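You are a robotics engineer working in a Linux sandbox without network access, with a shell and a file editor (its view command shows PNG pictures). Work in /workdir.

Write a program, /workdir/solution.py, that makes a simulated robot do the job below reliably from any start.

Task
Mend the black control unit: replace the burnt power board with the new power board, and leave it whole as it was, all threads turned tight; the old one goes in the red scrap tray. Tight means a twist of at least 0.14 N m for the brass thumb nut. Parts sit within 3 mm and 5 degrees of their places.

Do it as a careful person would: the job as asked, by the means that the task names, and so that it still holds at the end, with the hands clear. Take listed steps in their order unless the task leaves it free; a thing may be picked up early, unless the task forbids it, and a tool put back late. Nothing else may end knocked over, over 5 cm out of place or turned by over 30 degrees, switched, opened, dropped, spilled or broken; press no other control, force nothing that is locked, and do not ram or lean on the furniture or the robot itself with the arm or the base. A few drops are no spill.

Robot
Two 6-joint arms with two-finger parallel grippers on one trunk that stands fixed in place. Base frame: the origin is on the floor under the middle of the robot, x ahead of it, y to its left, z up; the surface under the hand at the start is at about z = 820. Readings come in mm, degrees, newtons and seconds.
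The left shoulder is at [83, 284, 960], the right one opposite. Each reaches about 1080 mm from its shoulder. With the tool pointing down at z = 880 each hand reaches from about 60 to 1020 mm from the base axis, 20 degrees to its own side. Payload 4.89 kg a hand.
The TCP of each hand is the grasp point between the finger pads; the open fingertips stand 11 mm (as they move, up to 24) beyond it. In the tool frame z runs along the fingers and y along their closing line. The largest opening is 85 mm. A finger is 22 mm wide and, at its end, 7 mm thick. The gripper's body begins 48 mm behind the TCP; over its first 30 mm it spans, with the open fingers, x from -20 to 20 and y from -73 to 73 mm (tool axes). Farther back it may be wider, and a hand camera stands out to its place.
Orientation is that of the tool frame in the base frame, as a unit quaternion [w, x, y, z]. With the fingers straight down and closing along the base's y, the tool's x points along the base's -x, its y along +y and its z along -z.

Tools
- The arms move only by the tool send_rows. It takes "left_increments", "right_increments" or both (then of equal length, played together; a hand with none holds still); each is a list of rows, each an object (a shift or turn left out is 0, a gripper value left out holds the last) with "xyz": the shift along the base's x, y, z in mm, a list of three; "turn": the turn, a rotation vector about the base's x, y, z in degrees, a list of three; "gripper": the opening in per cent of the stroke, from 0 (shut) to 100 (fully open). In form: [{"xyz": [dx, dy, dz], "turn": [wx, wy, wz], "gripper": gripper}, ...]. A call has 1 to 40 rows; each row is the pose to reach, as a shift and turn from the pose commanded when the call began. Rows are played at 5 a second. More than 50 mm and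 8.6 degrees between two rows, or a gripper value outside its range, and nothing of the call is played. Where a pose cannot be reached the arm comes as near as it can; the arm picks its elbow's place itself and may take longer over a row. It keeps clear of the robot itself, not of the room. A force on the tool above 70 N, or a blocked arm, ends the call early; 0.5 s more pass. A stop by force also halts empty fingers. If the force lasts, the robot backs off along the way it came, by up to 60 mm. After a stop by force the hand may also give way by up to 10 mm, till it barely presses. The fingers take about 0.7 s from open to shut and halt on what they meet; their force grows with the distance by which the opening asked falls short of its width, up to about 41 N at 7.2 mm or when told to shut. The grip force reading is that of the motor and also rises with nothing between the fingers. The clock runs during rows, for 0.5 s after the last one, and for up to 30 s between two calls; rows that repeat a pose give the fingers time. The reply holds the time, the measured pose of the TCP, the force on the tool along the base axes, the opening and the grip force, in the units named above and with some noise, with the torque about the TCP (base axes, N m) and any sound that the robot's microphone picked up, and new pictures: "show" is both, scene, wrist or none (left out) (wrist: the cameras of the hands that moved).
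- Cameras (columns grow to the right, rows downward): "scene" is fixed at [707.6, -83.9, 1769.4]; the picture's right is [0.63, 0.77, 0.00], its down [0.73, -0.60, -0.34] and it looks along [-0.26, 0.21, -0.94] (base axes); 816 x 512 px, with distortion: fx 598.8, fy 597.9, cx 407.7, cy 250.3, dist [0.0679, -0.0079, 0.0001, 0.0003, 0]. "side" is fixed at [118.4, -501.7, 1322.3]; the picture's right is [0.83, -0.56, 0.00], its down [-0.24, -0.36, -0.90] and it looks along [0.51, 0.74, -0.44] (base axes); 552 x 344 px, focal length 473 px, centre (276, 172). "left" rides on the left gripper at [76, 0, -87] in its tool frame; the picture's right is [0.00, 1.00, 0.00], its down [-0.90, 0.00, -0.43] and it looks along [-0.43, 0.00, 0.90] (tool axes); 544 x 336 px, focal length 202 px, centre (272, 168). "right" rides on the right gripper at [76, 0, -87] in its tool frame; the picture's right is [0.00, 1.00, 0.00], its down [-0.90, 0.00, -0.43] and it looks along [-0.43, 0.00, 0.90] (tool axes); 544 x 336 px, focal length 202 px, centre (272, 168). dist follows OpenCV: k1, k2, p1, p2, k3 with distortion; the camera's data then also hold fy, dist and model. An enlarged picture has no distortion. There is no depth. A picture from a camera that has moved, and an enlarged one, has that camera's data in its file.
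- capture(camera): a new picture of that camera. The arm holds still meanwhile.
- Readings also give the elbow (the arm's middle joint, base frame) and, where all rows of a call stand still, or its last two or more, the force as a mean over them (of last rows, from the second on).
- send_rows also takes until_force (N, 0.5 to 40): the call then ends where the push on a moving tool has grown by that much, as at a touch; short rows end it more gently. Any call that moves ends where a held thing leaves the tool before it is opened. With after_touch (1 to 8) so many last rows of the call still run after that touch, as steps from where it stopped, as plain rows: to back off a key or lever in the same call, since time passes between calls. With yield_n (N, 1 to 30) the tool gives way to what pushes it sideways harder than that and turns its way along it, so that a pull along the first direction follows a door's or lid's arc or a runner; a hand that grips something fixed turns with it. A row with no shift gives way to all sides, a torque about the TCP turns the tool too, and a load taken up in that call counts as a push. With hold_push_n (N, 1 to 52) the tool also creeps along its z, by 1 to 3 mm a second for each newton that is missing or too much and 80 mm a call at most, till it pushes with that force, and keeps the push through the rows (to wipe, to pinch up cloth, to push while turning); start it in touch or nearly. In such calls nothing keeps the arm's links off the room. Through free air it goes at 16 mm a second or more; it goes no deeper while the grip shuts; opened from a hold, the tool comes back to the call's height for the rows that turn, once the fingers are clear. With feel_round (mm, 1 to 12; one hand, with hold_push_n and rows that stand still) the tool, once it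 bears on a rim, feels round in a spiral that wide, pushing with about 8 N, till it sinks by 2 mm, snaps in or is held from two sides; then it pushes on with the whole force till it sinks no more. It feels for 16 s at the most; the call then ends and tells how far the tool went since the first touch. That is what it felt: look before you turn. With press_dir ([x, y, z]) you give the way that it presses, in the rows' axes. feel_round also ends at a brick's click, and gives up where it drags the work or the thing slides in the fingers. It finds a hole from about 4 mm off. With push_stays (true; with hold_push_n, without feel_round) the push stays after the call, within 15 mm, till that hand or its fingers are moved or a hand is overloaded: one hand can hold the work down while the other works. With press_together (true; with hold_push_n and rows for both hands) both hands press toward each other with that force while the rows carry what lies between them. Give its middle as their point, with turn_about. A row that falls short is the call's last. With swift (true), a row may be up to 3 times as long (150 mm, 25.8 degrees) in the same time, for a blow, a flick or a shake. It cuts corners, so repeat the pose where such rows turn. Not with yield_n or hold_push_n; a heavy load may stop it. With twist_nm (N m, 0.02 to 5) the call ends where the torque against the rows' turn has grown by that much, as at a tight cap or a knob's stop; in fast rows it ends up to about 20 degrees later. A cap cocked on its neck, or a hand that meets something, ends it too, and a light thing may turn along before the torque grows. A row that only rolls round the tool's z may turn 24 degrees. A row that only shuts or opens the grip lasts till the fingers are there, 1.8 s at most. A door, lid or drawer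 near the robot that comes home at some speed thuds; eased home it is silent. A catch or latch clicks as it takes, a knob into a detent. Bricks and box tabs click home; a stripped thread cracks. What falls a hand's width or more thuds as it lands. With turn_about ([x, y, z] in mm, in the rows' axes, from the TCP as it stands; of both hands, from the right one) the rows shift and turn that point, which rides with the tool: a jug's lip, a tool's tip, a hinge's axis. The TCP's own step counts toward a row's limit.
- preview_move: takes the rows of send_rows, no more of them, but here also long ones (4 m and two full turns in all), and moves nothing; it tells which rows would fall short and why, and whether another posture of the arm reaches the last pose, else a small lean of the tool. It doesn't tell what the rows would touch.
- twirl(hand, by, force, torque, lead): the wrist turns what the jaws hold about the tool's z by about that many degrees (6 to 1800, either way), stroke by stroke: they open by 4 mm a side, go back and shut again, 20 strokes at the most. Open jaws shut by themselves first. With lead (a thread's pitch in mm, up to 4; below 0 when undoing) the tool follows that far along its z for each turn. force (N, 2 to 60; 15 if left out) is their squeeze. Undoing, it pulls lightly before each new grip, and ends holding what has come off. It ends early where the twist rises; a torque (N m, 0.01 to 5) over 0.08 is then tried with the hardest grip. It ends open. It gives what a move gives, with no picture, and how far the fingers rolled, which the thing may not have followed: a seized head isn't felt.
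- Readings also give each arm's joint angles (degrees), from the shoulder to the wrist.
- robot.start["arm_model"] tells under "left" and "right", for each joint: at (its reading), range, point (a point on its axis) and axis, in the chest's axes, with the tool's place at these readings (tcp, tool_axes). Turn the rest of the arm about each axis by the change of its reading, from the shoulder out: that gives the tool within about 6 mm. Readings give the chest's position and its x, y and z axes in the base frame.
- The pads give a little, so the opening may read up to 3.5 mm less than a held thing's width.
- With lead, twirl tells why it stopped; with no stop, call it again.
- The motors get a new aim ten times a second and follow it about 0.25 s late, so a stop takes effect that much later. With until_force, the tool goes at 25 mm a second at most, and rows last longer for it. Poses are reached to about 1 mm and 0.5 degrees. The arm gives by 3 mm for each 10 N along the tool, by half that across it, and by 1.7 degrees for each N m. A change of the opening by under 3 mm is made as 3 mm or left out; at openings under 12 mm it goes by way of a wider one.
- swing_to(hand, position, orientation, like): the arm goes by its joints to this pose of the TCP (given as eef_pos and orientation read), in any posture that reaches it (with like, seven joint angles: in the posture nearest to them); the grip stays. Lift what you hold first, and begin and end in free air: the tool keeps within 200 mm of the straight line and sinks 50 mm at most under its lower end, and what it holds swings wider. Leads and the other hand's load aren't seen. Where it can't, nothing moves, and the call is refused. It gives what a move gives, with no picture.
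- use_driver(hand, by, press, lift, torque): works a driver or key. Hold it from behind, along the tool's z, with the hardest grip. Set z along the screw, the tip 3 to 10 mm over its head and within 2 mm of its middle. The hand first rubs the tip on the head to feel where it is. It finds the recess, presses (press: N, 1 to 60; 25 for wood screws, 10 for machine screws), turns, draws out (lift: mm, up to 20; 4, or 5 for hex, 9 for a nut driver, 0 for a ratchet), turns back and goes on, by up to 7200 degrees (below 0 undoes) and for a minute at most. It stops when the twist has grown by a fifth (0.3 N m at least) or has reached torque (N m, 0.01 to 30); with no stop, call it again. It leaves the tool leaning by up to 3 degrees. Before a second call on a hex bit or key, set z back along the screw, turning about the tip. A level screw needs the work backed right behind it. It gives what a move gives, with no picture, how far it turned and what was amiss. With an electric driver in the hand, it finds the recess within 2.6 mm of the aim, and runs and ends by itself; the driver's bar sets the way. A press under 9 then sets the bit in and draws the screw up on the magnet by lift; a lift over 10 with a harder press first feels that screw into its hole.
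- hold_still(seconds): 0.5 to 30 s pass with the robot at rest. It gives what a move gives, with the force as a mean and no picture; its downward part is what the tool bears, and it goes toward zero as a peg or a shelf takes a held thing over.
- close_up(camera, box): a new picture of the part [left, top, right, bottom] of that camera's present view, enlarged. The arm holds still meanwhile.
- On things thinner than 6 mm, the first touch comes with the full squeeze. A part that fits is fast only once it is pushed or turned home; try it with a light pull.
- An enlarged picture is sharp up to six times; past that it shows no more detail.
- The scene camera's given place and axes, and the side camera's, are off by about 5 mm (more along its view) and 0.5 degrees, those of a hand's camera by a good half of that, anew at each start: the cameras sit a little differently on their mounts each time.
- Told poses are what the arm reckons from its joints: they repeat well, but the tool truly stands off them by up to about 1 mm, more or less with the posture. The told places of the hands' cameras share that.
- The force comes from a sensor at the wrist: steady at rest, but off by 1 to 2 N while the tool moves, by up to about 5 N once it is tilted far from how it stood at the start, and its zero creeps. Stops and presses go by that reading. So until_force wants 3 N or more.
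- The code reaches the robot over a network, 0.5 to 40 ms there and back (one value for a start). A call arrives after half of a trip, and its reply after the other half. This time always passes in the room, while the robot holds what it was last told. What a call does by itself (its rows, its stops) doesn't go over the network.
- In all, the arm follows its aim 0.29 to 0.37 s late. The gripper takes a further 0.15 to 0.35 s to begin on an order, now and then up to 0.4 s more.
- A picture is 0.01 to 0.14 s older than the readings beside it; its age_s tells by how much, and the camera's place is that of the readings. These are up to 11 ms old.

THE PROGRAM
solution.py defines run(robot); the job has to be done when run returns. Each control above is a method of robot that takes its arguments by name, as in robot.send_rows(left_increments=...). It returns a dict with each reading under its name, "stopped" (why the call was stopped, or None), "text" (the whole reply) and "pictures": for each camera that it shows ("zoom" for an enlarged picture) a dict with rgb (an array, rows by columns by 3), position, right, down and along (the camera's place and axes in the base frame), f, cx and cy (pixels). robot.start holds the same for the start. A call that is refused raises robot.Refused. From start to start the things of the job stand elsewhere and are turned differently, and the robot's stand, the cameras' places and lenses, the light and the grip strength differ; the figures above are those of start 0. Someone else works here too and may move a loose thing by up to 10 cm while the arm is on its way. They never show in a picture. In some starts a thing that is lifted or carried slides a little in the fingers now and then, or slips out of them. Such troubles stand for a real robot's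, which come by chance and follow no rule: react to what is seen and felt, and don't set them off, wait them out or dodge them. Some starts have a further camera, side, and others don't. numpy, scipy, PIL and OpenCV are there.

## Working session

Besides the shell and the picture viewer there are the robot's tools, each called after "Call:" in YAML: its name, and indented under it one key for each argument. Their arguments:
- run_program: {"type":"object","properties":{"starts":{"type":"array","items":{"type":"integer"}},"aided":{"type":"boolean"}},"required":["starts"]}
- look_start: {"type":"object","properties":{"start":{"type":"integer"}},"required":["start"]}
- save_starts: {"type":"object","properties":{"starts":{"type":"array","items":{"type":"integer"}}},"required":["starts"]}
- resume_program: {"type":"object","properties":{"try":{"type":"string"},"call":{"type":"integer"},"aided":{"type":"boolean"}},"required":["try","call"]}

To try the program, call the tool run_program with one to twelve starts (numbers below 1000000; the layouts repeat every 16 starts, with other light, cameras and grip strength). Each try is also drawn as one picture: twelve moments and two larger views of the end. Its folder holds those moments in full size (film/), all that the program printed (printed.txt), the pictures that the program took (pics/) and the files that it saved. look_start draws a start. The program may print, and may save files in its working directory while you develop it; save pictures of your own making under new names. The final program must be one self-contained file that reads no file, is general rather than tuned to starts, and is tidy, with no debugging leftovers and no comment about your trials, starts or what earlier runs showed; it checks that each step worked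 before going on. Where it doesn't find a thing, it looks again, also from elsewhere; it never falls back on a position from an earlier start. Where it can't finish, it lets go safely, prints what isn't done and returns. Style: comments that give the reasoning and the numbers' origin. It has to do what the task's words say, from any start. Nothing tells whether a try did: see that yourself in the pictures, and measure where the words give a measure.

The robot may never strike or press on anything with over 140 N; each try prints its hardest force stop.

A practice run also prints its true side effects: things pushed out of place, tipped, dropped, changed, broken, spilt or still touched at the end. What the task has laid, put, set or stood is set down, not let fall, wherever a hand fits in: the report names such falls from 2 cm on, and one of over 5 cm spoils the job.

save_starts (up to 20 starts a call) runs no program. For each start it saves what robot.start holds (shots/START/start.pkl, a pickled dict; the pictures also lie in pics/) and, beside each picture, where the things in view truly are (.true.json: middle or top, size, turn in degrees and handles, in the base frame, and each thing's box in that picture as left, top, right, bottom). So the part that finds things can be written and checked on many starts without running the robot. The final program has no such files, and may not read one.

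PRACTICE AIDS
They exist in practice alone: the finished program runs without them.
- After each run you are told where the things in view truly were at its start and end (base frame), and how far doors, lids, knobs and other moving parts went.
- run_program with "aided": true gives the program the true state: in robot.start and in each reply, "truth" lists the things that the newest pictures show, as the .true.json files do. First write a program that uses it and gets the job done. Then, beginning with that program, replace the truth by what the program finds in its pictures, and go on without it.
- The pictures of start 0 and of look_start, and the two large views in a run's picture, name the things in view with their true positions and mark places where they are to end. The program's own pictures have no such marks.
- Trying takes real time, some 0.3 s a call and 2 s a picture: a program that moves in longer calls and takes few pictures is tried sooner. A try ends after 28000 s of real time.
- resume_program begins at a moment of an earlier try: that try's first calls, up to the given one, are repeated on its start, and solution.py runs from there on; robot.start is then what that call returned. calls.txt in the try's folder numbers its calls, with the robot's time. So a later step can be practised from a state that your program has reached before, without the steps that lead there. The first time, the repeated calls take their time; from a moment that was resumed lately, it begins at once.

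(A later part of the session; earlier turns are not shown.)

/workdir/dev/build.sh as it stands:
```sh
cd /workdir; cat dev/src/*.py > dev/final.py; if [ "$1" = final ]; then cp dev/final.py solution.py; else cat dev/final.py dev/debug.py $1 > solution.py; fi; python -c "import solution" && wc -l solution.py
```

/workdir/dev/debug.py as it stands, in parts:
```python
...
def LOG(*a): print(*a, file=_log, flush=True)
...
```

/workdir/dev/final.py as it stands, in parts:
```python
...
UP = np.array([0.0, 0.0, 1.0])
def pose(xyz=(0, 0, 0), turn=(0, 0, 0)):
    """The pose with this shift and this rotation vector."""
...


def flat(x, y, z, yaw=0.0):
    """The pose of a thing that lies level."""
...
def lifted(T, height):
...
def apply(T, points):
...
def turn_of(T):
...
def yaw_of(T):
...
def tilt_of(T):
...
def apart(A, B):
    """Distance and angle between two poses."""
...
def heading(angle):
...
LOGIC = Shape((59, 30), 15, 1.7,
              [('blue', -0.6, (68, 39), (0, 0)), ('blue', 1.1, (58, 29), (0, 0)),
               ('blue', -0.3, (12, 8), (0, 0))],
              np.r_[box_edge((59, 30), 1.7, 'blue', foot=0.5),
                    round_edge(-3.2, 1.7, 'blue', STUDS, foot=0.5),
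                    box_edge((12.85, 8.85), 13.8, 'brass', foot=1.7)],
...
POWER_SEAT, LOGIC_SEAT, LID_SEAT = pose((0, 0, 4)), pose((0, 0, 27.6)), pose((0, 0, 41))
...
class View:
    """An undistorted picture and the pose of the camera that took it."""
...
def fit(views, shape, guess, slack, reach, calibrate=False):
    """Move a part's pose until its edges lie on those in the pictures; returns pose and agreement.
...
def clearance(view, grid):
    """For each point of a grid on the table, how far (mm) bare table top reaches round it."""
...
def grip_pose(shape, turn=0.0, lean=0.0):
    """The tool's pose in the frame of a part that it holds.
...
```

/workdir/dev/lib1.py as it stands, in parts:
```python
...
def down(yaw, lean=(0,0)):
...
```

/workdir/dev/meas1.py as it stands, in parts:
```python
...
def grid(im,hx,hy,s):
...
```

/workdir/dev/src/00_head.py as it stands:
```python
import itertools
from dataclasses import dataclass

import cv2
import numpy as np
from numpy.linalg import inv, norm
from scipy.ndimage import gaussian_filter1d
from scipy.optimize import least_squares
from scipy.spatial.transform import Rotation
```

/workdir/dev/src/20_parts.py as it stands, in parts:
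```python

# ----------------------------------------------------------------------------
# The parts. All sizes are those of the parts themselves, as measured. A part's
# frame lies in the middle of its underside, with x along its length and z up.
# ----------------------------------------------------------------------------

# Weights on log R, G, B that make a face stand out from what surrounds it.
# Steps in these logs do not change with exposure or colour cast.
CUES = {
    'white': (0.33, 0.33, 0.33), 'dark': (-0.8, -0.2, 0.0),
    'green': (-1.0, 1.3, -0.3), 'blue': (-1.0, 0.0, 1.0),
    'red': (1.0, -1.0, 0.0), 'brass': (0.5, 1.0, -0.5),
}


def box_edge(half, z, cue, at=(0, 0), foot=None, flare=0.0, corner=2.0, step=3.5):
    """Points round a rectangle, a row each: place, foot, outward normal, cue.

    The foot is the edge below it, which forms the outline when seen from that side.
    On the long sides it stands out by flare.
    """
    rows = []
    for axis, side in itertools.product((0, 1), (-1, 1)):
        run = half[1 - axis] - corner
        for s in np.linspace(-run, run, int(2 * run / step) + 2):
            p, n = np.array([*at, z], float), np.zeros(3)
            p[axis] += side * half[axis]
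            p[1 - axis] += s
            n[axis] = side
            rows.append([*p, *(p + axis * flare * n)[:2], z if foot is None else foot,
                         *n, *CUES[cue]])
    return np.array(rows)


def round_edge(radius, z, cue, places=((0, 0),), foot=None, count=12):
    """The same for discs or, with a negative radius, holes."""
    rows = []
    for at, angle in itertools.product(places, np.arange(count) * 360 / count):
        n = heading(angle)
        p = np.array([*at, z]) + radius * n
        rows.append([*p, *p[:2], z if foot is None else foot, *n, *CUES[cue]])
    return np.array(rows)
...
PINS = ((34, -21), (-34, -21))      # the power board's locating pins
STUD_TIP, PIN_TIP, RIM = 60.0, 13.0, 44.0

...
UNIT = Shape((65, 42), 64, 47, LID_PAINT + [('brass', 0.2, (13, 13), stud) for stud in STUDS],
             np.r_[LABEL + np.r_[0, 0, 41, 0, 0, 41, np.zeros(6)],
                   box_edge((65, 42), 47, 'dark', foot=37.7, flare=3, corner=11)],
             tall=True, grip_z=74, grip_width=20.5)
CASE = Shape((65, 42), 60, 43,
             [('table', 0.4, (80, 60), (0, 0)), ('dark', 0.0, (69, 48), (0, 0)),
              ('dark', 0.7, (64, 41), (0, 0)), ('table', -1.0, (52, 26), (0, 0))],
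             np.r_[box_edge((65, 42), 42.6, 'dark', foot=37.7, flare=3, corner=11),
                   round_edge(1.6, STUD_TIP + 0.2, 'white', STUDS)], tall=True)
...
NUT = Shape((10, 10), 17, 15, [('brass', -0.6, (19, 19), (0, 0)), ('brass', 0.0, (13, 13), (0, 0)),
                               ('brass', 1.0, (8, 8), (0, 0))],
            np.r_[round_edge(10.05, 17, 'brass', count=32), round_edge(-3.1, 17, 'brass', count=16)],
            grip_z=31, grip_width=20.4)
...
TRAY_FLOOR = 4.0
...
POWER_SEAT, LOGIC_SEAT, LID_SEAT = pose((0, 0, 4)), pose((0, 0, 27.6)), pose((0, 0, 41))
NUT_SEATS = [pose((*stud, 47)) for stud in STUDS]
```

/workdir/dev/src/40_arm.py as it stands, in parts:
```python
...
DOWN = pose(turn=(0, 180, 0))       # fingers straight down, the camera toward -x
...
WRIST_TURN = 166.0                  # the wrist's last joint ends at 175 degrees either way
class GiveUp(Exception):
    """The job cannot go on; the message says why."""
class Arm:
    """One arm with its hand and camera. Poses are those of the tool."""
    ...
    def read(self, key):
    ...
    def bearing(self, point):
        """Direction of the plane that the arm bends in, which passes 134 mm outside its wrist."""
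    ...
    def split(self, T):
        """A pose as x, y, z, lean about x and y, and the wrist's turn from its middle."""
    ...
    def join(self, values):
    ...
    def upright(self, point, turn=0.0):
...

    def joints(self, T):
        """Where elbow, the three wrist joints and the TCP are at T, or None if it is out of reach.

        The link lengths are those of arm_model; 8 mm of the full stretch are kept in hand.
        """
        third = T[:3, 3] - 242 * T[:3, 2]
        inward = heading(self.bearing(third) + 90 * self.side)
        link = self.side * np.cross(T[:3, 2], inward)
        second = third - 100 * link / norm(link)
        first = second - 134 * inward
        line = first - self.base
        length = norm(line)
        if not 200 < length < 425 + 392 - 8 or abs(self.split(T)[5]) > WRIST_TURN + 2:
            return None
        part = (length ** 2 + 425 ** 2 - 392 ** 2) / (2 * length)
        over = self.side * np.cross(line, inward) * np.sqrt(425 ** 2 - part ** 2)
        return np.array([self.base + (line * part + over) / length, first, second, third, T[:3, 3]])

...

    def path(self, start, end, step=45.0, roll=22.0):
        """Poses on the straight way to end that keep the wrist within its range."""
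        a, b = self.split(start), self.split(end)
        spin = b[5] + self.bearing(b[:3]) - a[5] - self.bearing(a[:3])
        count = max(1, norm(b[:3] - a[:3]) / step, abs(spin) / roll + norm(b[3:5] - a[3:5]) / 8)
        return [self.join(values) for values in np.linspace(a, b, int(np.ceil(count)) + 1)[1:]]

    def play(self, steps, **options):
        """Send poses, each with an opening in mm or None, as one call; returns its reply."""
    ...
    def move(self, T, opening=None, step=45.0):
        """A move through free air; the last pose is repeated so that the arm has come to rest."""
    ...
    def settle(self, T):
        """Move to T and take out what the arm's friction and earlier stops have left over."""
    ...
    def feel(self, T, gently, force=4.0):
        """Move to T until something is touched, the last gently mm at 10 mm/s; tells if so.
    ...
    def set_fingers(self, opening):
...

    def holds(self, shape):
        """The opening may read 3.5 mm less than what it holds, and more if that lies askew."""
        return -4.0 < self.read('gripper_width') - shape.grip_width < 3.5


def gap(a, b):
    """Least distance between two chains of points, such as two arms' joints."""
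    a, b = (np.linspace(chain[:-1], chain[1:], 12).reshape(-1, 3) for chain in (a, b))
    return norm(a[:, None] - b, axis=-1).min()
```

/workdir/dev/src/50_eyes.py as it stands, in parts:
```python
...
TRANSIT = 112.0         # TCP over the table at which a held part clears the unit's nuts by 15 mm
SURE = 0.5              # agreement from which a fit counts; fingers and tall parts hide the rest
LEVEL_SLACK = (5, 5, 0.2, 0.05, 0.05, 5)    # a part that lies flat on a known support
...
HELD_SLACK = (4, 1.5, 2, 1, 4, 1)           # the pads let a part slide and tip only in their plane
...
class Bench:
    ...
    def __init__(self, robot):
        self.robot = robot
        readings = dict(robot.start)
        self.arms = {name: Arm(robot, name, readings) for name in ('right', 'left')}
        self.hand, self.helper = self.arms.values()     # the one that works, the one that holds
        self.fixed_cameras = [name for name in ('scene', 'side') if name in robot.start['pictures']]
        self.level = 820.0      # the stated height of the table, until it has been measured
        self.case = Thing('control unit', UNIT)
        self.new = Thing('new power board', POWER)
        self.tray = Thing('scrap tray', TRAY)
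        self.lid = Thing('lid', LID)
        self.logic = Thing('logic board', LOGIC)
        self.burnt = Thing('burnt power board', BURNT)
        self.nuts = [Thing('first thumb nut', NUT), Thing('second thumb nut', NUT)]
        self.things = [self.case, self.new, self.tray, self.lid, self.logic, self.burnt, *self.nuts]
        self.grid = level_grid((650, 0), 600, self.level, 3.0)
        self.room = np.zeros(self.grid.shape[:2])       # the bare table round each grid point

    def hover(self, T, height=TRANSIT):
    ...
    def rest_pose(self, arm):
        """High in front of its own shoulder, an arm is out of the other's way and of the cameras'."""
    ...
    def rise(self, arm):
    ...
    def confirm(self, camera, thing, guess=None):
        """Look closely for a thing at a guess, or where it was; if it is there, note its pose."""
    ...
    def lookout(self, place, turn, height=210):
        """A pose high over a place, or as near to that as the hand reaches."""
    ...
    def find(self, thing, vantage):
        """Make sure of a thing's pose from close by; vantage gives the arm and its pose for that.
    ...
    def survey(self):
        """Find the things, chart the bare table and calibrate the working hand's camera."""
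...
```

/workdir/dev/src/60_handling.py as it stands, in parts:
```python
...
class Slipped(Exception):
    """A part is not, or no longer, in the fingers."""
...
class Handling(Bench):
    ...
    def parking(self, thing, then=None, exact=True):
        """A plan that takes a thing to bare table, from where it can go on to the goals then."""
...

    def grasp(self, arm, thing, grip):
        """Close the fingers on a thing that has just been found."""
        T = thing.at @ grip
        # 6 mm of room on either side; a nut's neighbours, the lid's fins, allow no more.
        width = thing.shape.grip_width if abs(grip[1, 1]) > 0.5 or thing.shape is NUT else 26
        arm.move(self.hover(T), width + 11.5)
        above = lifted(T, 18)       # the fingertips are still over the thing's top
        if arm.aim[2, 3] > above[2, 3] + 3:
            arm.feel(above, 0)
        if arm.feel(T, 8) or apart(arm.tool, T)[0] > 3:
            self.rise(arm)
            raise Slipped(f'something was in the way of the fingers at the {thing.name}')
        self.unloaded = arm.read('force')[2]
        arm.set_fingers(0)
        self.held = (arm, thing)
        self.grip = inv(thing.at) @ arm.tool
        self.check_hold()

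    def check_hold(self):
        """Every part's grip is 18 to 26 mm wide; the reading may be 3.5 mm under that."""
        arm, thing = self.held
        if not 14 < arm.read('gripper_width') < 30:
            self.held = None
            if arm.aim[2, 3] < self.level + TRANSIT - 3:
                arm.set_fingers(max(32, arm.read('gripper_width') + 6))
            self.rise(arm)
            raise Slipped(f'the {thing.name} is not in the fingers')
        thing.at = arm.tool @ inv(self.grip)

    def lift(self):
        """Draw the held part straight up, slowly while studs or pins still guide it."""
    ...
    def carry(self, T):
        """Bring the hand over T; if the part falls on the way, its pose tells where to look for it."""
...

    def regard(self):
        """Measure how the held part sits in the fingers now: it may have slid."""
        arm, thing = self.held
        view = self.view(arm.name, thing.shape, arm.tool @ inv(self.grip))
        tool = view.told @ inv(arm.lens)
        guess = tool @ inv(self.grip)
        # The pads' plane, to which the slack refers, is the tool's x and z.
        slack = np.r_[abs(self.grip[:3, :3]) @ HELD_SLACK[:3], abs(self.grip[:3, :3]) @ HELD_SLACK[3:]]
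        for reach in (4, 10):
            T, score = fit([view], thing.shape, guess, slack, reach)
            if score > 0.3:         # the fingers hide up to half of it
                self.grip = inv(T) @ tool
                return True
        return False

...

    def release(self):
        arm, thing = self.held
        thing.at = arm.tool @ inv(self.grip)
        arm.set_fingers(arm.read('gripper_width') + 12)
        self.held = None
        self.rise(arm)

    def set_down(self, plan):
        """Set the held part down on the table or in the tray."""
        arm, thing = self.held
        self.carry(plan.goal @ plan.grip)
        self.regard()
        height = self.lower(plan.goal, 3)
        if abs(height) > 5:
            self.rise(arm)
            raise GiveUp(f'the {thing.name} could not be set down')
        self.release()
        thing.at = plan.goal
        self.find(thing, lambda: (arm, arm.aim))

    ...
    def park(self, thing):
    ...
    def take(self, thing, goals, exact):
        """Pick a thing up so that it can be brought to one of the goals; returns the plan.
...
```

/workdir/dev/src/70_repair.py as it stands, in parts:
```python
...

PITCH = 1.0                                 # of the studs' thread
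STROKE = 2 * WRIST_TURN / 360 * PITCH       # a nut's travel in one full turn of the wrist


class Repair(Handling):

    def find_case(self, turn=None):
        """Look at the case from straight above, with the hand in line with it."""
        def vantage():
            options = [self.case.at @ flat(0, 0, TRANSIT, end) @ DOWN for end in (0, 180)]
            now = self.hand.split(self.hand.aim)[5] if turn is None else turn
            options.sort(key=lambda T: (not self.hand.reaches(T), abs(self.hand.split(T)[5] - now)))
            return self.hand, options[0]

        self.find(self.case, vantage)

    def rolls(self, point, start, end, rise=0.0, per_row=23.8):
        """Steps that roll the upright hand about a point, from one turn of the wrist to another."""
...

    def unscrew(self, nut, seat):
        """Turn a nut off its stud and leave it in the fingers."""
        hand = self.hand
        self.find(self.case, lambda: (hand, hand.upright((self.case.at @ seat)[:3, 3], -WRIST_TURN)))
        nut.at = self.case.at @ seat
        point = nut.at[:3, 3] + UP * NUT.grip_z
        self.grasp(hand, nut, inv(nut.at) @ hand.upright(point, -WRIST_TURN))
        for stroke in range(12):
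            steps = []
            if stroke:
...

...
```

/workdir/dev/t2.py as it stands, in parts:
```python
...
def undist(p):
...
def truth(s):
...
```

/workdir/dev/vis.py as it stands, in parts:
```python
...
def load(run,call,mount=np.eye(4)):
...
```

View /tmp/a.png

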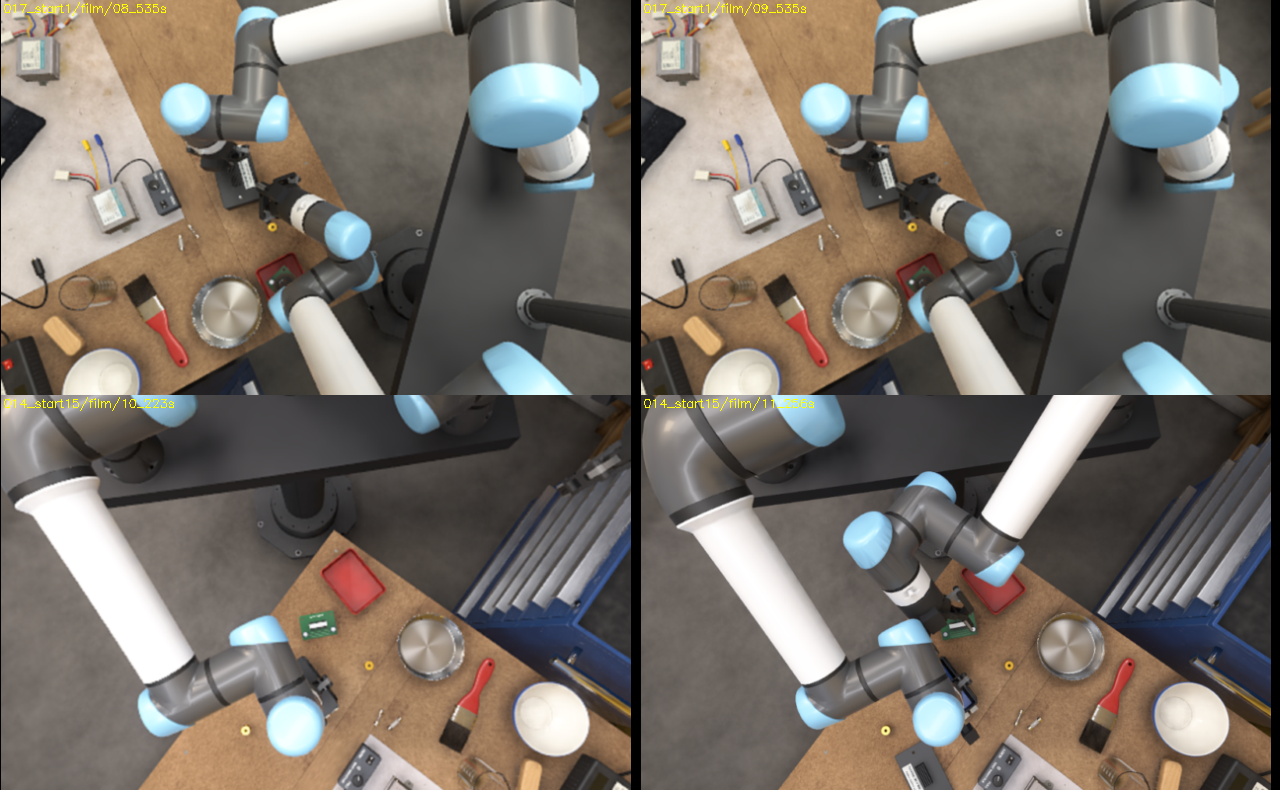

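```bash
cd /workdir; cat dev/t4.py | head -30; python - <<'E'
import json
for s in range(16):
    d=json.load(open(f'/workdir/shots/{s}/pics/000_scene.true.json'))['things']
    c=[t for t in d if t['name']=='control unit lid'][0]
    near=sorted((round(((t['centre'][0]-c['centre'][0])**2+(t['centre'][1]-c['centre'][1])**2)**.5),t['name'][:14],int(t['foot_top_z'][1]-820),round(__import__('math').degrees(__import__('math').atan2(t['centre'][1]-c['centre'][1],t['centre'][0]-c['centre'][0])))) for t in d if 'centre' in t and 'foot_top_z' in t and t['foot_top_z'][1]>845 and 'control unit' not in t['name'] and 'nut' not in t['name'])
    print(s,c['centre'][:2],c['yaw'],near[:3])
E
```

```text
exec(open('/workdir/dev/t2.py').read().split("if __name__")[0])
exec(open('/workdir/dev/src/40_arm.py').read())
class R: pass
def arms(s):
    r=R(); r.start=pickle.load(open(f'shots/{s}/start.pkl','rb')); return Arm(r,'right',r.start),Arm(r,'left',r.start)
A,B=arms(15)
for a in (A,B): print(a.joints(a.tool)[:4]-[0,0,960],a.read('elbow')-[0,0,960],a.split(a.tool),a.read('joint angles')[-1],a.lens[:3,3])
def hold(C,end): return C@flat(0,0,0,end)@pose((-48,0,63),(0,-50,0))@DOWN
ims=[]
for s in range(16):
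    t=truth(s); x=t['control unit lid'][0]; C=flat(*x['centre'][:2],820,x['yaw']); line=f'{s:2d}'
    d=pickle.load(open(f'shots/{s}/start.pkl','rb')); v=View(undist(d['pictures']['scene']))
    grid=level_grid((600,100),540,1000,3.); uv=v.project(grid)[0]; im=np.ascontiguousarray((v.sample(uv)*v.holds(uv)[...,None])[:,:,::-1].astype(np.uint8))
    for end in (0,180):
        H=hold(C,end); J=B.joints(H); Js=A.joints(C@flat(0,0,56,end+180)@DOWN)
        line+=' | '+('L-- ' if J is None else f'K{J[1].round()} Vz{J[2,2]:.0f} ')+('R--' if Js is None else '')
        if J is not None and Js is not None: line+='gap %.0f'%gap(J[:4],Js)
        if J is not None: cv2.polylines(im,[np.int32((J[:,:2]-[60,-440])/3)],False,(0,255,0) if end==0 else (0,0,255),2)
    print(line); ims.append(im[::-1])
cv2.imwrite('dev/a.png',np.vstack([np.hstack(ims[i:i+4]) for i in range(0,16,4)]))
0 [668.0, 43.0] -67.0 [(265, 'steel parts di', 42, 111), (355, 'lab beaker', 95, 57), (455, 'scrubbing brus', 34, 61)]
1 [645.0, -69.0] -35.0 [(297, 'steel parts di', 42, 104), (402, 'lab beaker', 95, 57), (502, 'scrubbing brus', 34, 61)]
2 [556.0, -65.0] 23.0 [(254, 'steel parts di', 42, 78)]
3 [830.0, -78.0] -65.0 []
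4 [589.0, -71.0] -20.0 [(256, 'steel parts di', 42, 86), (268, 'test throttle ', 28, 11), (433, 'lab beaker', 95, 45)]
5 [572.0, -95.0] -7.0 [(281, 'steel parts di', 42, 83)]
6 [663.0, -102.0] -60.0 [(207, 'test throttle ', 28, 24), (291, 'steel parts di', 42, 101), (409, 'lab beaker', 95, 55)]
7 [696.0, -158.0] -108.0 [(353, 'steel parts di', 42, 104)]
8 [781.0, -120.0] -15.0 [(124, 'test throttle ', 28, 55), (350, 'steel parts di', 42, 120), (372, 'lab beaker', 95, 72)]
9 [749.0, -147.0] -106.0 []
10 [587.0, -70.0] -16.0 [(255, 'steel parts di', 42, 85), (504, 'wash bowl', 68, 66)]
11 [630.0, -154.0] -48.0 [(261, 'test throttle ', 28, 32), (339, 'steel parts di', 42, 94)]
12 [902.0, -169.0] -63.0 []
13 [740.0, 50.0] -39.0 [(214, 'steel parts di', 42, 107), (430, 'wash bowl', 68, 74)]
14 [606.0, -6.0] -38.0 [(231, 'test throttle ', 28, 24), (298, 'steel parts di', 42, 96), (430, 'lab beaker', 95, 53)]
15 [699.0, -76.0] 28.0 [(300, 'steel parts di', 42, 101)]
```

```bash
cd /workdir; python - <<'E'
import re
s=open('dev/src/40_arm.py').read()
a=s.index("    def joints(self, T):"); b=s.index("    def path(self")
s=s[:a]+'''    def links(self, T):
        """The ends of the arm's links from the elbow to the palm, or None if T is out of reach.

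        The lengths are those of arm_model; 8 mm of the full stretch are kept in hand.
        Each wrist joint's housing stands out behind it by about 45 mm.
        """
        along = T[:3, 2]
        third = T[:3, 3] - 242 * along
        inward = heading(self.bearing(third) + 90 * self.side)
        link = self.side * np.cross(along, inward)
        link /= norm(link)
        second = third - 100 * link
        first = second - 134 * inward
        line = first - self.base
        length = norm(line)
        if not 200 < length < 425 + 392 - 8 or abs(self.split(T)[5]) > WRIST_TURN + 2:
            return None
        part = (length ** 2 + 425 ** 2 - 392 ** 2) / (2 * length)
        over = self.side * np.cross(line, inward) * np.sqrt(425 ** 2 - part ** 2)
        elbow = self.base + (line * part + over) / length
        return np.array([(elbow, first), (first - 20 * inward, second), (second - 20 * link, third),
                         (third - 20 * along, T[:3, 3] - 90 * along)])

    def reaches(self, *poses):
        return all(self.links(T) is not None for T in poses)

    def balls(self, T, opening):
        """Forearm, wrist and hand at T as balls (x, y, z, radius); the last one is the camera."""
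        links = self.links(T)
        axes = np.linspace(links[:, 0], links[:, 1], 12).reshape(-1, 3)
        hand = [(0, side * (opening / 2 + out), z, radius) for side in (-1, 1)
                for out, z, radius in ((4, 8, 12), (10, -15, 15), (12, -45, 21))] + [(76, 0, -97, 32)]
        hand = np.array(hand, float)
        return np.r_[np.c_[axes, np.full(len(axes), 43)], np.c_[apply(T, hand[:, :3]), hand[:, 3]]]

'''+s[b:]
a=s.index("    def holds(self, shape):")
s=s[:a].rstrip()+'''


def gap(a, b):
    """The free space between two sets of balls."""
    return np.min(norm(a[:, None, :3] - b[:, :3], axis=-1) - a[:, None, 3] - b[:, 3])
'''
open('dev/src/40_arm.py','w').write(s)
E
cat > dev/t5.py <<'E'
exec(open('/workdir/dev/t2.py').read().split("if __name__")[0])
for f in ('40_arm','50_eyes','60_handling'): exec(open(f'/workdir/dev/src/{f}.py').read())
class R: pass
def arms(s):
    r=R(); r.start=pickle.load(open(f'/workdir/shots/{s}/start.pkl','rb')); return Arm(r,'right',r.start),Arm(r,'left',r.start)
def caseof(s):
    x=truth(s)['control unit lid'][0]; return flat(*x['centre'][:2],820,x['yaw'])
if __name__=='__main__':
    A,B=arms(15)
    print('stop',gap(A.balls(A.join(np.r_[699.6,-74.7,876.4,0,0,-167.6]),18),B.balls(B.join(np.r_[580.2,-44,985.6,21.3,-36.7,55.2]),74)))
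    for s in range(16):
        C=caseof(s); line=f'{s:2d} {yaw_of(C):5.0f}'
        for W,H in ((A,B),(B,A)):
            for end in (0,180):
                hold=C@flat(0,0,0,end)@pose((-48,0,63),(0,-50,0))@DOWN
                line+=' | '
                for turn in (180,90,270):
                    T=C@LOGIC_SEAT@grip_pose(LOGIC,end+turn)
                    line+=('%4.0f'%gap(W.balls(T,18),H.balls(hold,74))) if W.reaches(T) and H.reaches(hold) else '   -'
        if s==0:
            h38=C@pose((-48,0,63),(0,-38,0))@DOWN; line+=' lean38 %.0f'%gap(A.balls(C@LOGIC_SEAT@grip_pose(LOGIC,180),18),B.balls(h38,74))
        print(line)
E
python dev/t5.py
```

```text
stop 5.216690773414683
 0   -67 |   22  22   - |    -   -   - |  -53 -53 -53 |   22  22  22 lean38 18
 1   -35 |   22  22  22 |    -   -   - |    -  22  22 |   22  22  22
 2    23 |    -  22  22 |   22  22  22 |   22  22  22 |    -   -   -
 3   -65 |   22  22   - |    -   -   - |    -   -   - |    -   -   -
 4   -20 |   22  22  22 |    -   -   - |   22  22  22 |   22  22  22
 5    -7 |   22  22  22 |    -   -   - |   22  22  22 |   22  22  22
 6   -60 |   22  22  22 |    -   -   - |  -13 -13 -13 |   22  22  22
 7  -108 |   22  22  22 |    -   -   - |  -82 -82 -82 |   22  22  22
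 8   -15 |   22  22  22 |    -   -   - |   22  22  22 |    -   -   -
 9  -106 |   22  22  22 |    -   -   - |    -   -   - |   22  22  22
10   -16 |   22  22  22 |    -   -   - |   22  22  22 |   22  22  22
11   -48 |   22  22  22 |    -   -   - |   22  22  22 |   22  22  22
12   -63 |   22  22  22 |    -   -   - |    -   -   - |    -   -   -
13   -39 |   22  22  22 |    -   -   - |   22  22  22 |    -   -   -
14   -38 |   22  22  22 |    -   -   - |    -  22  22 |   22  22  22
15    28 |    -  22  22 |    -   -   - |   22  22  22 |    -   -   -
```

```bash
cd /workdir; python - <<'E'
s=open('dev/src/40_arm.py').read()
s=s.replace('''        """Forearm, wrist and hand at T as balls (x, y, z, radius); the last one is the camera."""''','''        """Forearm, wrist, fingers, camera and the box behind the hand as balls: x, y, z, radius."""''')
s=s.replace('''                for out, z, radius in ((4, 8, 12), (10, -15, 15), (12, -45, 21))] + [(76, 0, -97, 32)]
        hand = np.array(hand, float)''','''                for out, z, radius in ((4, 8, 12), (10, -15, 15), (12, -45, 21))]
        hand = np.array(hand + [(76, 0, -97, 32), (-35, 0, -115, 30)], float)''')
open('dev/src/40_arm.py','w').write(s)

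s=open('dev/src/60_handling.py').read()
a=s.index("    def grasp(self"); b=s.index("    def check_hold")
s=s[:a]+'''    def straddle(self, arm, thing, T):
        """Lower the open fingers round a thing that has just been found."""
        # 6 mm of room on either side; a nut's neighbours, the lid's fins, allow no more.
        crosswise = abs((inv(thing.at) @ T)[1, 1]) > 0.5 or thing.shape is NUT
        arm.move(self.hover(T), (thing.shape.grip_width if crosswise else 26) + 11.5)
        above = lifted(T, 18)       # the fingertips are still over the thing's top
        blocked = arm.aim[2, 3] > above[2, 3] + 3 and arm.feel(above, 0)
        if blocked or arm.feel(T, 8) or apart(arm.tool, T)[0] > 3:
            self.rise(arm)
            raise Slipped(f'something was in the way of the fingers at the {thing.name}')

    def grasp(self, arm, thing, grip):
        self.straddle(arm, thing, thing.at @ grip)
        self.unloaded = arm.read('force')[2]
        arm.set_fingers(0)
        self.held = (arm, thing)
        self.grip = inv(thing.at) @ arm.tool
        self.grip = self.grip @ pose((0, -(inv(self.grip) @ (0, 0, thing.shape.height, 1))[1] * -1, 0))
        self.check_hold()
        self.seeming = self.seeming_grip(self.grip)

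'''+s[b:]
s=s.replace('''        self.grip = self.grip @ pose((0, -(inv(self.grip) @ (0, 0, thing.shape.height, 1))[1] * -1, 0))
''','''        self.grip = self.grip @ pose((0, inv(self.grip)[1, 3], 0))     # the fingers centre it
''')
a=s.index("    def regard(self"); b=s.index("    def release")
s=s[:a]+'''    def seeming_grip(self, guess):
        """The grip on the held part as the hand's camera shows it, or None."""
        arm, thing = self.held
        view = self.view(arm.name, thing.shape, arm.tool @ inv(guess))
        tool = view.told @ inv(arm.lens)
        # The slack is given in the tool's axes.
        slack = np.r_[abs(guess[:3, :3]) @ HELD_SLACK[:3], abs(guess[:3, :3]) @ HELD_SLACK[3:]]
        for reach in (4, 10):
            T, score = fit([view], thing.shape, tool @ inv(guess), slack, reach)
            if score > 0.3:         # the fingers hide up to half of it
                return inv(T) @ tool
        return None

    def regard(self):
        """Follow the held part if it has slid in the fingers.

        This close, the camera is off by 1 to 2 mm, more than a part is known to from its
        pick. So only the change since then counts, and only if it shows across the line of sight.
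        """
        arm, thing = self.held
        before = self.grip if self.seeming is None else self.seeming
        now = self.seeming_grip(before)
        if now is None:
            return
        top = (0, 0, thing.shape.face)
        shift = apply(inv(now), top) - apply(inv(before), top)
        sight = apply(inv(before), top) - arm.lens[:3, 3]
        across = norm(np.cross(shift, sight)) / norm(sight)
        LOG('      regard', thing.name, shift, 'across %.2f' % across, 'turn', turn_of(inv(now) @ before))
        if across > 0.8 or apart(before, now)[1] > 2:
            self.grip, self.seeming = now @ inv(before) @ self.grip, now

    def lower(self, goal, entry):
        """Lower the held part onto goal, slowly from entry mm over it; returns how high it stopped."""
        arm, thing = self.held
        T = goal @ self.grip
        start = lifted(T, min(entry + 5, self.level + TRANSIT - T[2, 3]))
        if arm.aim[2, 3] > start[2, 3] + 12:
            arm.move(self.hover(T))
            if arm.feel(lifted(start, 4), 0):
                return (arm.tool - T)[2, 3]
        arm.settle(start)
        arm.feel(lifted(T, -6), entry + 11)
        self.check_hold()
        return (arm.tool - T)[2, 3]

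'''+s[b:]
s=s.replace("        if abs(height) > 5:\n","        if height > 5:\n")
open('dev/src/60_handling.py','w').write(s)

open('dev/src/65_holding.py','w').write('''

# ----------------------------------------------------------------------------
# Holding the case down. It weighs 5 N and slides easily: the logic board's plug
# would lift it, and a nut would spin it from about 0.1 N m on.
# ----------------------------------------------------------------------------

ELBOW_ROOM = 12.0       # least gap between the two arms' balls


@dataclass
class Hold:
    arm: Arm
    at: np.ndarray
    opening: float
    way: list           # poses that lead there from the arm's rest


class Holding(Handling):

    def clutter(self, balls):
        """How far balls dip, beside the case and not over bare table, into the 100 mm that things stand up."""
        cells = np.rint((balls[:, 1::-1] - self.grid[0, 0, 1::-1]) / CELL).astype(int)
        room = self.room[tuple(np.clip(cells, 0, len(self.room) - 1).T)]
        beside = norm(balls[:, :2] - self.case.at[:2, 3], axis=1) > 110
        dip = self.level + 100 + balls[:, 3] - balls[:, 2]
        return np.max(dip, where=beside & (room < balls[:, 3]), initial=0)

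    def best_hold(self, arm, poses, opening, busy):
        """The first of the poses that clears the other arm's balls and the clutter best, or None."""
        options = []
        for T in filter(arm.reaches, poses):
            balls = arm.balls(T, opening)
            if gap(balls, busy) > ELBOW_ROOM:
                options.append((self.clutter(balls) - min(gap(balls, busy), 25), T))
        for _, T in sorted(options, key=lambda option: round(option[0] / 5))[:20]:
            near = lifted(T @ pose((0, 0, -70)), 25)
            back = T[:3, 2] * (-1, -1, 0) / norm(T[:2, 2])
            # To pass under the other arm's wrist, the hand has to come in low from farther off.
            for distance in (0, 120, 240):
                way = [pose(distance * back) @ near, near][not distance:] + [lifted(T, 10)]
                path = [P for ends in zip([self.rest_pose(arm)] + way, way) for P in arm.path(*ends)]
                if all(arm.reaches(P) and gap(arm.balls(P, opening), busy) > ELBOW_ROOM for P in path):
                    return Hold(arm, T, opening, way)
        return None

    def rim_hold(self):
        """The arm and grip that draw the logic board out, and the hold that goes with them.

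        The other hand comes in along the case, leaning by 50 degrees, and rests a fingertip
        on either long rim: an opening of 74 mm puts the pads' middles over them.
        """
        for (arm, other), turn, end in itertools.product(
                itertools.permutations(self.arms.values()), (180, 90, 270), (0, 180)):
            grip = grip_pose(LOGIC, end + turn)
            T = self.case.at @ LOGIC_SEAT @ grip
            rest = self.case.at @ flat(0, 0, 0, end) @ pose((-48, 0, RIM + 19), (0, -50, 0)) @ DOWN
            hold = arm.reaches(T, self.hover(T)) and self.best_hold(other, [rest], 74, arm.balls(T, 18))
            if hold:
                return arm, grip, hold
        raise GiveUp('no second hand can reach the case to hold it down')

    def lid_hold(self, seat):
        """The range that the wrist can turn a nut through, and the hold that goes with it.

        The shut fingers press on a corner of the lid at the end away from the nut.
        """
        hand = self.hand
        point = apply(self.case.at @ seat, (0, 0, NUT.grip_z))
        poses = []
        for lean, swing, roll in itertools.product(
                (30, 40, 50), sorted(range(-135, 136, 15), key=abs), (90, -90, 0, 180)):
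            corner = flat(-48, np.copysign(29, -swing), LID_TOP + 11, swing)
            poses.append(self.case.at @ flat(0, 0, 0, 0 if seat[0, 3] > 0 else 180) @ corner
                         @ pose(turn=(0, -lean, 0)) @ flat(0, 0, 13, roll) @ DOWN)
        for span in (2 * WRIST_TURN, 220, 110):
            for low in np.arange(-WRIST_TURN, WRIST_TURN - span + 1, 55):
                work = [hand.upright(point, turn) for turn in np.linspace(low, low + span, int(span / 25))]
                work += [self.hover(T) for T in work]
                if hand.reaches(*work):
                    hold = self.best_hold(self.helper, poses, 0, np.concatenate([hand.balls(T, 32) for T in work]))
                    if hold:
                        return low, low + span, hold
        raise GiveUp('no second hand can reach the lid to hold it down')

    @contextmanager
    def holding(self, hold):
        """Keep the case pressed down with about 15 N."""
        arm, passed = hold.arm, []
        try:
            for T in hold.way:
                passed.append(T)
                arm.move(T, hold.opening)
            arm.settle(hold.way[-1])
            zero = arm.read('force')[2]
            if not arm.feel(lifted(hold.at, -8), 18) or arm.tool[2, 3] > hold.at[2, 3] + 6:
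                raise Slipped('the second hand did not meet the case where it should')
            for _ in range(4):
                missing = 15 - (arm.read('force')[2] - zero)
                if missing > 2:     # the arm gives by about 0.3 mm a newton
                    arm.play([(lifted(arm.aim, -0.3 * missing * share), None) for share in (0.5, 1, 1)])
            yield
        finally:
            for T in reversed(passed):
                arm.move(T, step=5 if T is hold.way[-1] else 45)
            self.rest(arm)
''')

s=open('dev/src/00_head.py').read().replace("from dataclasses","from contextlib import contextmanager\nfrom dataclasses"); open('dev/src/00_head.py','w').write(s)
s=open('dev/src/20_parts.py').read().replace("STUD_TIP, PIN_TIP, RIM = 60.0, 13.0, 44.0","STUD_TIP, PIN_TIP, RIM, LID_TOP = 60.0, 13.0, 44.0, 47.0"); open('dev/src/20_parts.py','w').write(s)
s=open('dev/src/50_eyes.py').read().replace("self.level, 3.0)","self.level, CELL)").replace("SURE = 0.5 ","CELL = 3.0              # of the chart of bare table\nSURE = 0.5 ")
s=s.replace("        self.things = [","        self.held = None        # the arm and the thing in its fingers\n        self.things = [")
open('dev/src/50_eyes.py','w').write(s)

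s=open('dev/src/70_repair.py').read()
a=s.index("PITCH = 1.0"); b=s.index("    def find_case")
s=s[:a]+'''PITCH = 1.0             # of the studs' thread
TURNS = 6.1             # from the thread's start to the lid
TIGHT = 0.14            # N m, as the task says


class Repair(Holding):

'''+s[b:]
a=s.index("    def unscrew(")
s=s[:a]+'''    def regrip(self, point, start, end, opening):
        """Steps that let go of a nut, turn the wrist back and take it again."""
        here = self.hand.upright(point, start)
        return [(here, None), (here, 31), *self.rolls(point, start, end), (self.hand.upright(point, end), opening)]

    def over_nut(self, seat, end):
        """Bring the hand over a nut's seat, at one end of its stroke; returns stroke and hold."""
        plans = []

        def vantage():
            plans.append(self.lid_hold(seat))
            return self.hand, self.hand.upright((self.case.at @ seat)[:3, 3], plans[-1][end])

        self.find(self.case, vantage)
        self.hand.move(self.hover(vantage()[1]), 32)
        return plans[-1]

    def unscrew(self, nut, seat):
        """Turn a nut off its stud and leave it in the fingers."""
        hand = self.hand
        low, high, hold = self.over_nut(seat, 0)
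        travel = (high - low) / 360 * PITCH
        with self.holding(hold):
            self.confirm(hand.name, self.case)      # pressing may have shifted it a little
            nut.at = self.case.at @ seat
            point = apply(nut.at, (0, 0, NUT.grip_z))
            self.grasp(hand, nut, inv(nut.at) @ hand.upright(point, low))
            for stroke in range(int(2 * TURNS * PITCH / travel)):
                steps = self.regrip(point, high, low, 16) if stroke else []
                steps += self.rolls(point, low, high, travel)
                point = point + UP * travel
                # A nut that is still on the thread holds against 2 mm of lift with about 4 N.
                hand.play(steps + [(hand.upright(point + 2 * UP, high), None)] * 3)
                if hand.read('force')[2] > self.unloaded - 1.6:
                    break
            else:
                raise GiveUp(f'the {nut.name} does not come off')
            hand.set_fingers(0)
        self.lift()

    def remove_nut(self, nut, seat):
        self.unscrew(nut, seat)
        self.set_down(self.parking(nut))

    def remove_lid(self):
        self.lid.at = self.case.at @ LID_SEAT
        self.park(self.lid)
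        self.case.shape = CASE

    def remove_logic(self):
        """The logic board is a push fit, which holds more than the case weighs."""
        logic = self.logic
        self.find_case()
        logic.at = self.case.at @ LOGIC_SEAT
        arm, grip, hold = self.rim_hold()
        self.travel(arm, logic.at @ grip)
        self.grasp(arm, logic, grip)
        with self.holding(hold):
            arm.play([(lifted(arm.aim, height), None) for height in (1, 2, 3, 4, 5, 6, 6, 6)], until_force=25)
        self.lift()
        self.set_down(self.parking(logic))

    def scrap(self):
        self.find_case()
        self.burnt.at = self.case.at @ POWER_SEAT
        self.find(self.tray, lambda: (self.hand, self.lookout(self.tray.at[:, 3], 0, 150)))
        goals = [self.tray.at @ flat(0, 0, TRAY_FLOOR, end + yaw) for end in (0, 180) for yaw in (0, -18, 18)]
        self.set_down(self.take(self.burnt, goals, False))

    def insert(self, thing, seat, tips, rest):
        """Bring a part down over studs or pins with their tips at that height, to rest mm over its seat."""
        hand = self.hand
        self.find_case()
        turns = range(0, 360, 15) if thing.shape is NUT else [0]
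        plan = self.take(thing, [self.case.at @ seat @ flat(0, 0, 0, turn) for turn in turns], True)
        self.carry(plan.goal @ plan.grip)
        self.regard()
        height = self.lower(plan.goal, tips - seat[2, 3])
        LOG('      inserted', thing.name, height)
        if height > rest + 2.5:
            hand.play([(hand.aim, None)] * 5, hold_push_n=8, feel_round=4)
            height = (hand.tool - plan.goal @ self.grip)[2, 3]
            LOG('      felt', thing.name, height)
        if height > rest + 2.5:
            raise GiveUp(f'the {thing.name} does not go down')

    def fit_power(self):
        self.insert(self.new, POWER_SEAT, PIN_TIP, 0)
        self.release()

    def fit_logic(self):
        hand = self.hand
        self.insert(self.logic, LOGIC_SEAT, STUD_TIP, 1)
        for _ in range(8):
            if 'snap' in hand.play([(lifted(hand.aim, -depth), None) for depth in (1, 2, 2)])['text']:
                break
        else:
            raise GiveUp('the logic board does not snap in')
        hand.move(hand.tool)
        self.release()

    def fit_lid(self):
        self.insert(self.lid, LID_SEAT, STUD_TIP, 0)
        self.release()
        self.case.shape = UNIT

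    def fit_nut(self, nut, seat):
        self.insert(nut, seat, STUD_TIP, 5.5)
        self.release()

    def screw_down(self, nut, seat):
        hand = self.hand
        low, high, hold = self.over_nut(seat, 1)
        travel = (high - low) / 360 * PITCH
        with self.holding(hold):
            self.confirm(hand.name, self.case)
            nut.at = self.case.at @ seat
            point = apply(nut.at, (0, 0, NUT.grip_z + 1))
            self.straddle(hand, nut, hand.upright(point, high))
            turn = high
            for turns in (TURNS + 0.3, 1, 1, 2):
                for _ in range(int(np.ceil(turns * PITCH / travel))):
                    # 1.5 mm of push start the thread; so light a grip slips once the nut is snug.
                    pushed = point - 1.5 * UP
                    hand.play(self.regrip(point, turn, high, 17) + [(hand.upright(pushed, high), None)]
                              + self.rolls(pushed, high, low, -travel))
                    turn = low
                hand.play(self.regrip(point, turn, high, None) + [(hand.upright(point, high), None)])
                zero = hand.read('moment')[2]
                hand.set_fingers(0)
                twists = []
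                for turn in np.arange(high - 3, high - 46, -3):
                    hand.play([(hand.upright(point, turn), None)] * 2)
                    twists.append(hand.read('moment')[2] - zero)
                    if twists[-1] > 1.6 * TIGHT:
                        break
                hand.set_fingers(31)
                LOG('      twists', np.array(twists))
                if max(twists) > 1.3 * TIGHT:
                    break
            else:
                raise GiveUp(f'the {nut.name} does not come tight')
            self.rise(hand)

    def run(self):
        self.survey()
        for nut, seat in zip(self.nuts, NUT_SEATS):
            self.remove_nut(nut, seat)
        self.remove_lid()
        self.remove_logic()
        self.scrap()
        self.fit_power()
        self.fit_logic()
        self.fit_lid()
        for nut, seat in zip(self.nuts, NUT_SEATS):
            self.fit_nut(nut, seat)
            self.screw_down(nut, seat)
        self.rest(self.hand)


def run(robot):
    try:
        Repair(robot).run()
    except (GiveUp, Slipped) as reason:
        print('Not done:', reason)
'''
open('dev/src/70_repair.py','w').write(s)
E
cat > dev/t6.py <<'E'
exec(open('/workdir/dev/t5.py').read().split("if __name__=='__main__':\n    A,B")[0])
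for f in ('00_head','65_holding','70_repair'): exec(open(f'/workdir/dev/src/{f}.py').read())
import time
def bench(s):
    r=R(); r.start=pickle.load(open(f'/workdir/shots/{s}/start.pkl','rb')); b=Repair(r); b.case.at=caseof(s)
    b.room=clearance(View(undist(r.start['pictures']['scene'])),b.grid); return b
def desc(b,h):
    T=h.at; return 'az%4.0f lean%3.0f camz%4.0f way%d cl%3.0f'%(np.degrees(np.arctan2(-T[1,2],-T[0,2]))%360,180-tilt_of(T),apply(T,(76,0,-97))[2]-820,len(h.way),b.clutter(h.arm.balls(T,h.opening)))
if __name__=='__main__':
  for s in range(16):
    b=bench(s); line=f'{s:2d}'; t=time.time()
    try: arm,grip,h=b.rim_hold(); line+=f' {arm.name[0]} {yaw_of(grip@DOWN):4.0f} '+desc(b,h)
    except GiveUp: line+=' NONE'
    for seat in NUT_SEATS:
        try: lo,hi,h=b.lid_hold(seat); line+=f' | {lo:4.0f} {hi:4.0f} '+desc(b,h)
        except GiveUp: line+=' | NONE'
    print(line,'%.1fs'%(time.time()-t))
E
python dev/t6.py
```

```text
 0 r  180 az 113 lean 50 camz  67 way2 cl 65 | -166  166 az 158 lean 40 camz 142 way2 cl  0 | -166  -56 az 173 lean 50 camz 129 way3 cl  0 2.9s
 1 r  180 az 145 lean 50 camz  67 way2 cl 16 | -166  166 az 145 lean 40 camz 142 way2 cl  0 | -166   54 az  55 lean 50 camz 187 way3 cl 17 2.5s
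 2 r   -0 az  23 lean 50 camz  67 way2 cl 22 | -166  166 az 203 lean 40 camz 142 way2 cl  6 | -166  166 az  53 lean 40 camz 142 way2 cl  0 1.5s
 3 r  180 az 115 lean 50 camz  67 way2 cl 65 | -166  166 az 115 lean 40 camz 142 way2 cl  6 | -166  -56 az 175 lean 50 camz 129 way3 cl  8 1.2s
 4 r  180 az 160 lean 50 camz  67 way2 cl 65 | -166  166 az 175 lean 40 camz 142 way2 cl  0 | -166  166 az  40 lean 50 camz 129 way2 cl  0 1.8s
 5 r  180 az 173 lean 50 camz  67 way2 cl 65 | -166  166 az 173 lean 40 camz 142 way2 cl  6 | -166  166 az  23 lean 40 camz 142 way2 cl  6 1.5s
 6 r  180 az 120 lean 50 camz  67 way2 cl 65 | -166  166 az 120 lean 40 camz 142 way2 cl  0 | -111  109 az  60 lean 50 camz  70 way3 cl 62 2.0s
 7 r  180 az  72 lean 50 camz  67 way2 cl 65 | -166  166 az  87 lean 40 camz 142 way2 cl  0 | -166  166 az 207 lean 50 camz 129 way2 cl 19 1.5s
 8 r  180 az 165 lean 50 camz  67 way2 cl 65 | -166  166 az 180 lean 40 camz 142 way2 cl  0 | -111  109 az  75 lean 40 camz 191 way2 cl  0 1.3s
 9 r  180 az  74 lean 50 camz  67 way2 cl  0 | -166  166 az  74 lean 40 camz 142 way2 cl  0 | -166  166 az 194 lean 50 camz 129 way2 cl  0 1.4s
10 r  180 az 164 lean 50 camz  67 way2 cl 65 | -166  166 az 164 lean 40 camz 142 way2 cl  6 | -166  166 az  44 lean 50 camz 129 way2 cl  0 1.7s
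11 r  180 az 132 lean 50 camz  67 way2 cl 65 | -166  166 az 132 lean 40 camz 142 way2 cl  0 | -111  109 az  57 lean 40 camz  93 way3 cl  0 2.2s
12 r  180 az 117 lean 50 camz  67 way2 cl  2 | -166  166 az 117 lean 40 camz 142 way2 cl  0 | NONE 0.6s
13 r  180 az 141 lean 50 camz  67 way2 cl 65 | -166  166 az 141 lean 40 camz 142 way2 cl  6 | -111  109 az  66 lean 40 camz  93 way3 cl 39 2.8s
14 r  180 az 142 lean 50 camz  67 way2 cl 65 | -166  166 az 142 lean 40 camz 142 way2 cl  6 | -166   54 az  37 lean 30 camz 115 way3 cl  0 5.1s
15 l  180 az 208 lean 50 camz  67 way2 cl 65 | -166  166 az 208 lean 40 camz 142 way2 cl  6 | -166  166 az  88 lean 50 camz 129 way2 cl  0 1.1s
```

```bash
cd /workdir; python - <<'E'
s=open('dev/src/65_holding.py').read()
a=s.index("        The shut fingers press on a corner"); b=s.index("        for span in")
s=s[:a]+'''        The shut fingers press on the flat of the lid beside its fins, best far from the nut.
        """
        hand = self.hand
        point = apply(self.case.at @ seat, (0, 0, NUT.grip_z))
        toward_nut = self.case.at @ flat(0, 0, 0, 0 if seat[0, 3] > 0 else 180)
        poses = []
        for x, lean, swing, roll in itertools.product(
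                (-48, -20, 5), (40, 50), sorted(range(-150, 151, 15), key=abs), (90, -90, 0, 180)):
            touch = flat(x, np.copysign(31, -swing), LID_TOP + 11, swing)   # 11: the fingertips' radius
            poses.append(toward_nut @ touch @ pose(turn=(0, -lean, 0)) @ flat(0, 0, 13, roll) @ DOWN)
        poses = list(filter(self.helper.reaches, poses))
'''+s[b:]
open('dev/src/65_holding.py','w').write(s)
s=open('dev/src/70_repair.py').read()
a=s.index("        plans = []\n\n        def vantage():\n            plans.append(self.lid_hold"); b=s.index("    def unscrew(")
s=s[:a]+'''        self.find_case()
        plan = self.lid_hold(seat)
        self.travel(self.hand, self.hand.upright((self.case.at @ seat)[:3, 3], plan[end]), 32)
        return plan

'''+s[b:]
open('dev/src/70_repair.py','w').write(s)
E
python dev/t6.py | cut -c1-3,46-200
```

```text
 0 | -166  166 az 158 lean 40 camz 142 way2 cl  0 | -166  -56 az 173 lean 50 camz 129 way3 cl  0 6.3s
 1 | -166  166 az 145 lean 40 camz 142 way2 cl  0 | -166   54 az  55 lean 50 camz 187 way3 cl 19 4.1s
 2 | -166  166 az 203 lean 40 camz 142 way2 cl  6 | -166  166 az  53 lean 40 camz 142 way2 cl  0 2.8s
 3 | -166  166 az 115 lean 40 camz 142 way2 cl  6 | -166  -56 az 175 lean 50 camz 129 way3 cl  8 2.7s
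 4 | -166  166 az 175 lean 40 camz 142 way2 cl  0 | -166  166 az  40 lean 50 camz 129 way2 cl  0 3.2s
 5 | -166  166 az 173 lean 40 camz 142 way2 cl  6 | -166  166 az  23 lean 40 camz 142 way2 cl  6 3.2s
 6 | -166  166 az 120 lean 40 camz 142 way2 cl  0 | -111  109 az  60 lean 50 camz  70 way3 cl 62 4.6s
 7 | -166  166 az  57 lean 40 camz 142 way2 cl  0 | -166  166 az 192 lean 40 camz 142 way2 cl  6 2.0s
 8 | -166  166 az 180 lean 40 camz 142 way2 cl  0 | -111  109 az  75 lean 40 camz 191 way2 cl  0 3.1s
 9 | -166  166 az  74 lean 40 camz 142 way2 cl  0 | -166  166 az 194 lean 50 camz 129 way2 cl  0 2.2s
10 | -166  166 az 164 lean 40 camz 142 way2 cl  6 | -166  166 az  44 lean 50 camz 129 way2 cl  0 3.0s
11 | -166  166 az 132 lean 40 camz 142 way2 cl  0 | -111  109 az  57 lean 40 camz  93 way3 cl  0 4.5s
12 | -166  166 az 117 lean 50 camz  70 way2 cl  0 | -166  -56 az 177 lean 50 camz 129 way2 cl  9 1.3s
13 | -166  166 az 141 lean 40 camz 142 way2 cl  6 | -111  109 az  66 lean 40 camz  93 way3 cl 39 5.3s
14 | -166  166 az  67 lean 50 camz  70 way2 cl  0 | -166   54 az  52 lean 40 camz  93 way3 cl  0 6.1s
15 | -166  166 az 208 lean 40 camz 142 way2 cl  0 | -166  166 az  88 lean 50 camz 129 way2 cl  0 2.1s
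```

```bash
cd /workdir; sh dev/build.sh
```

```text
1298 solution.py
```

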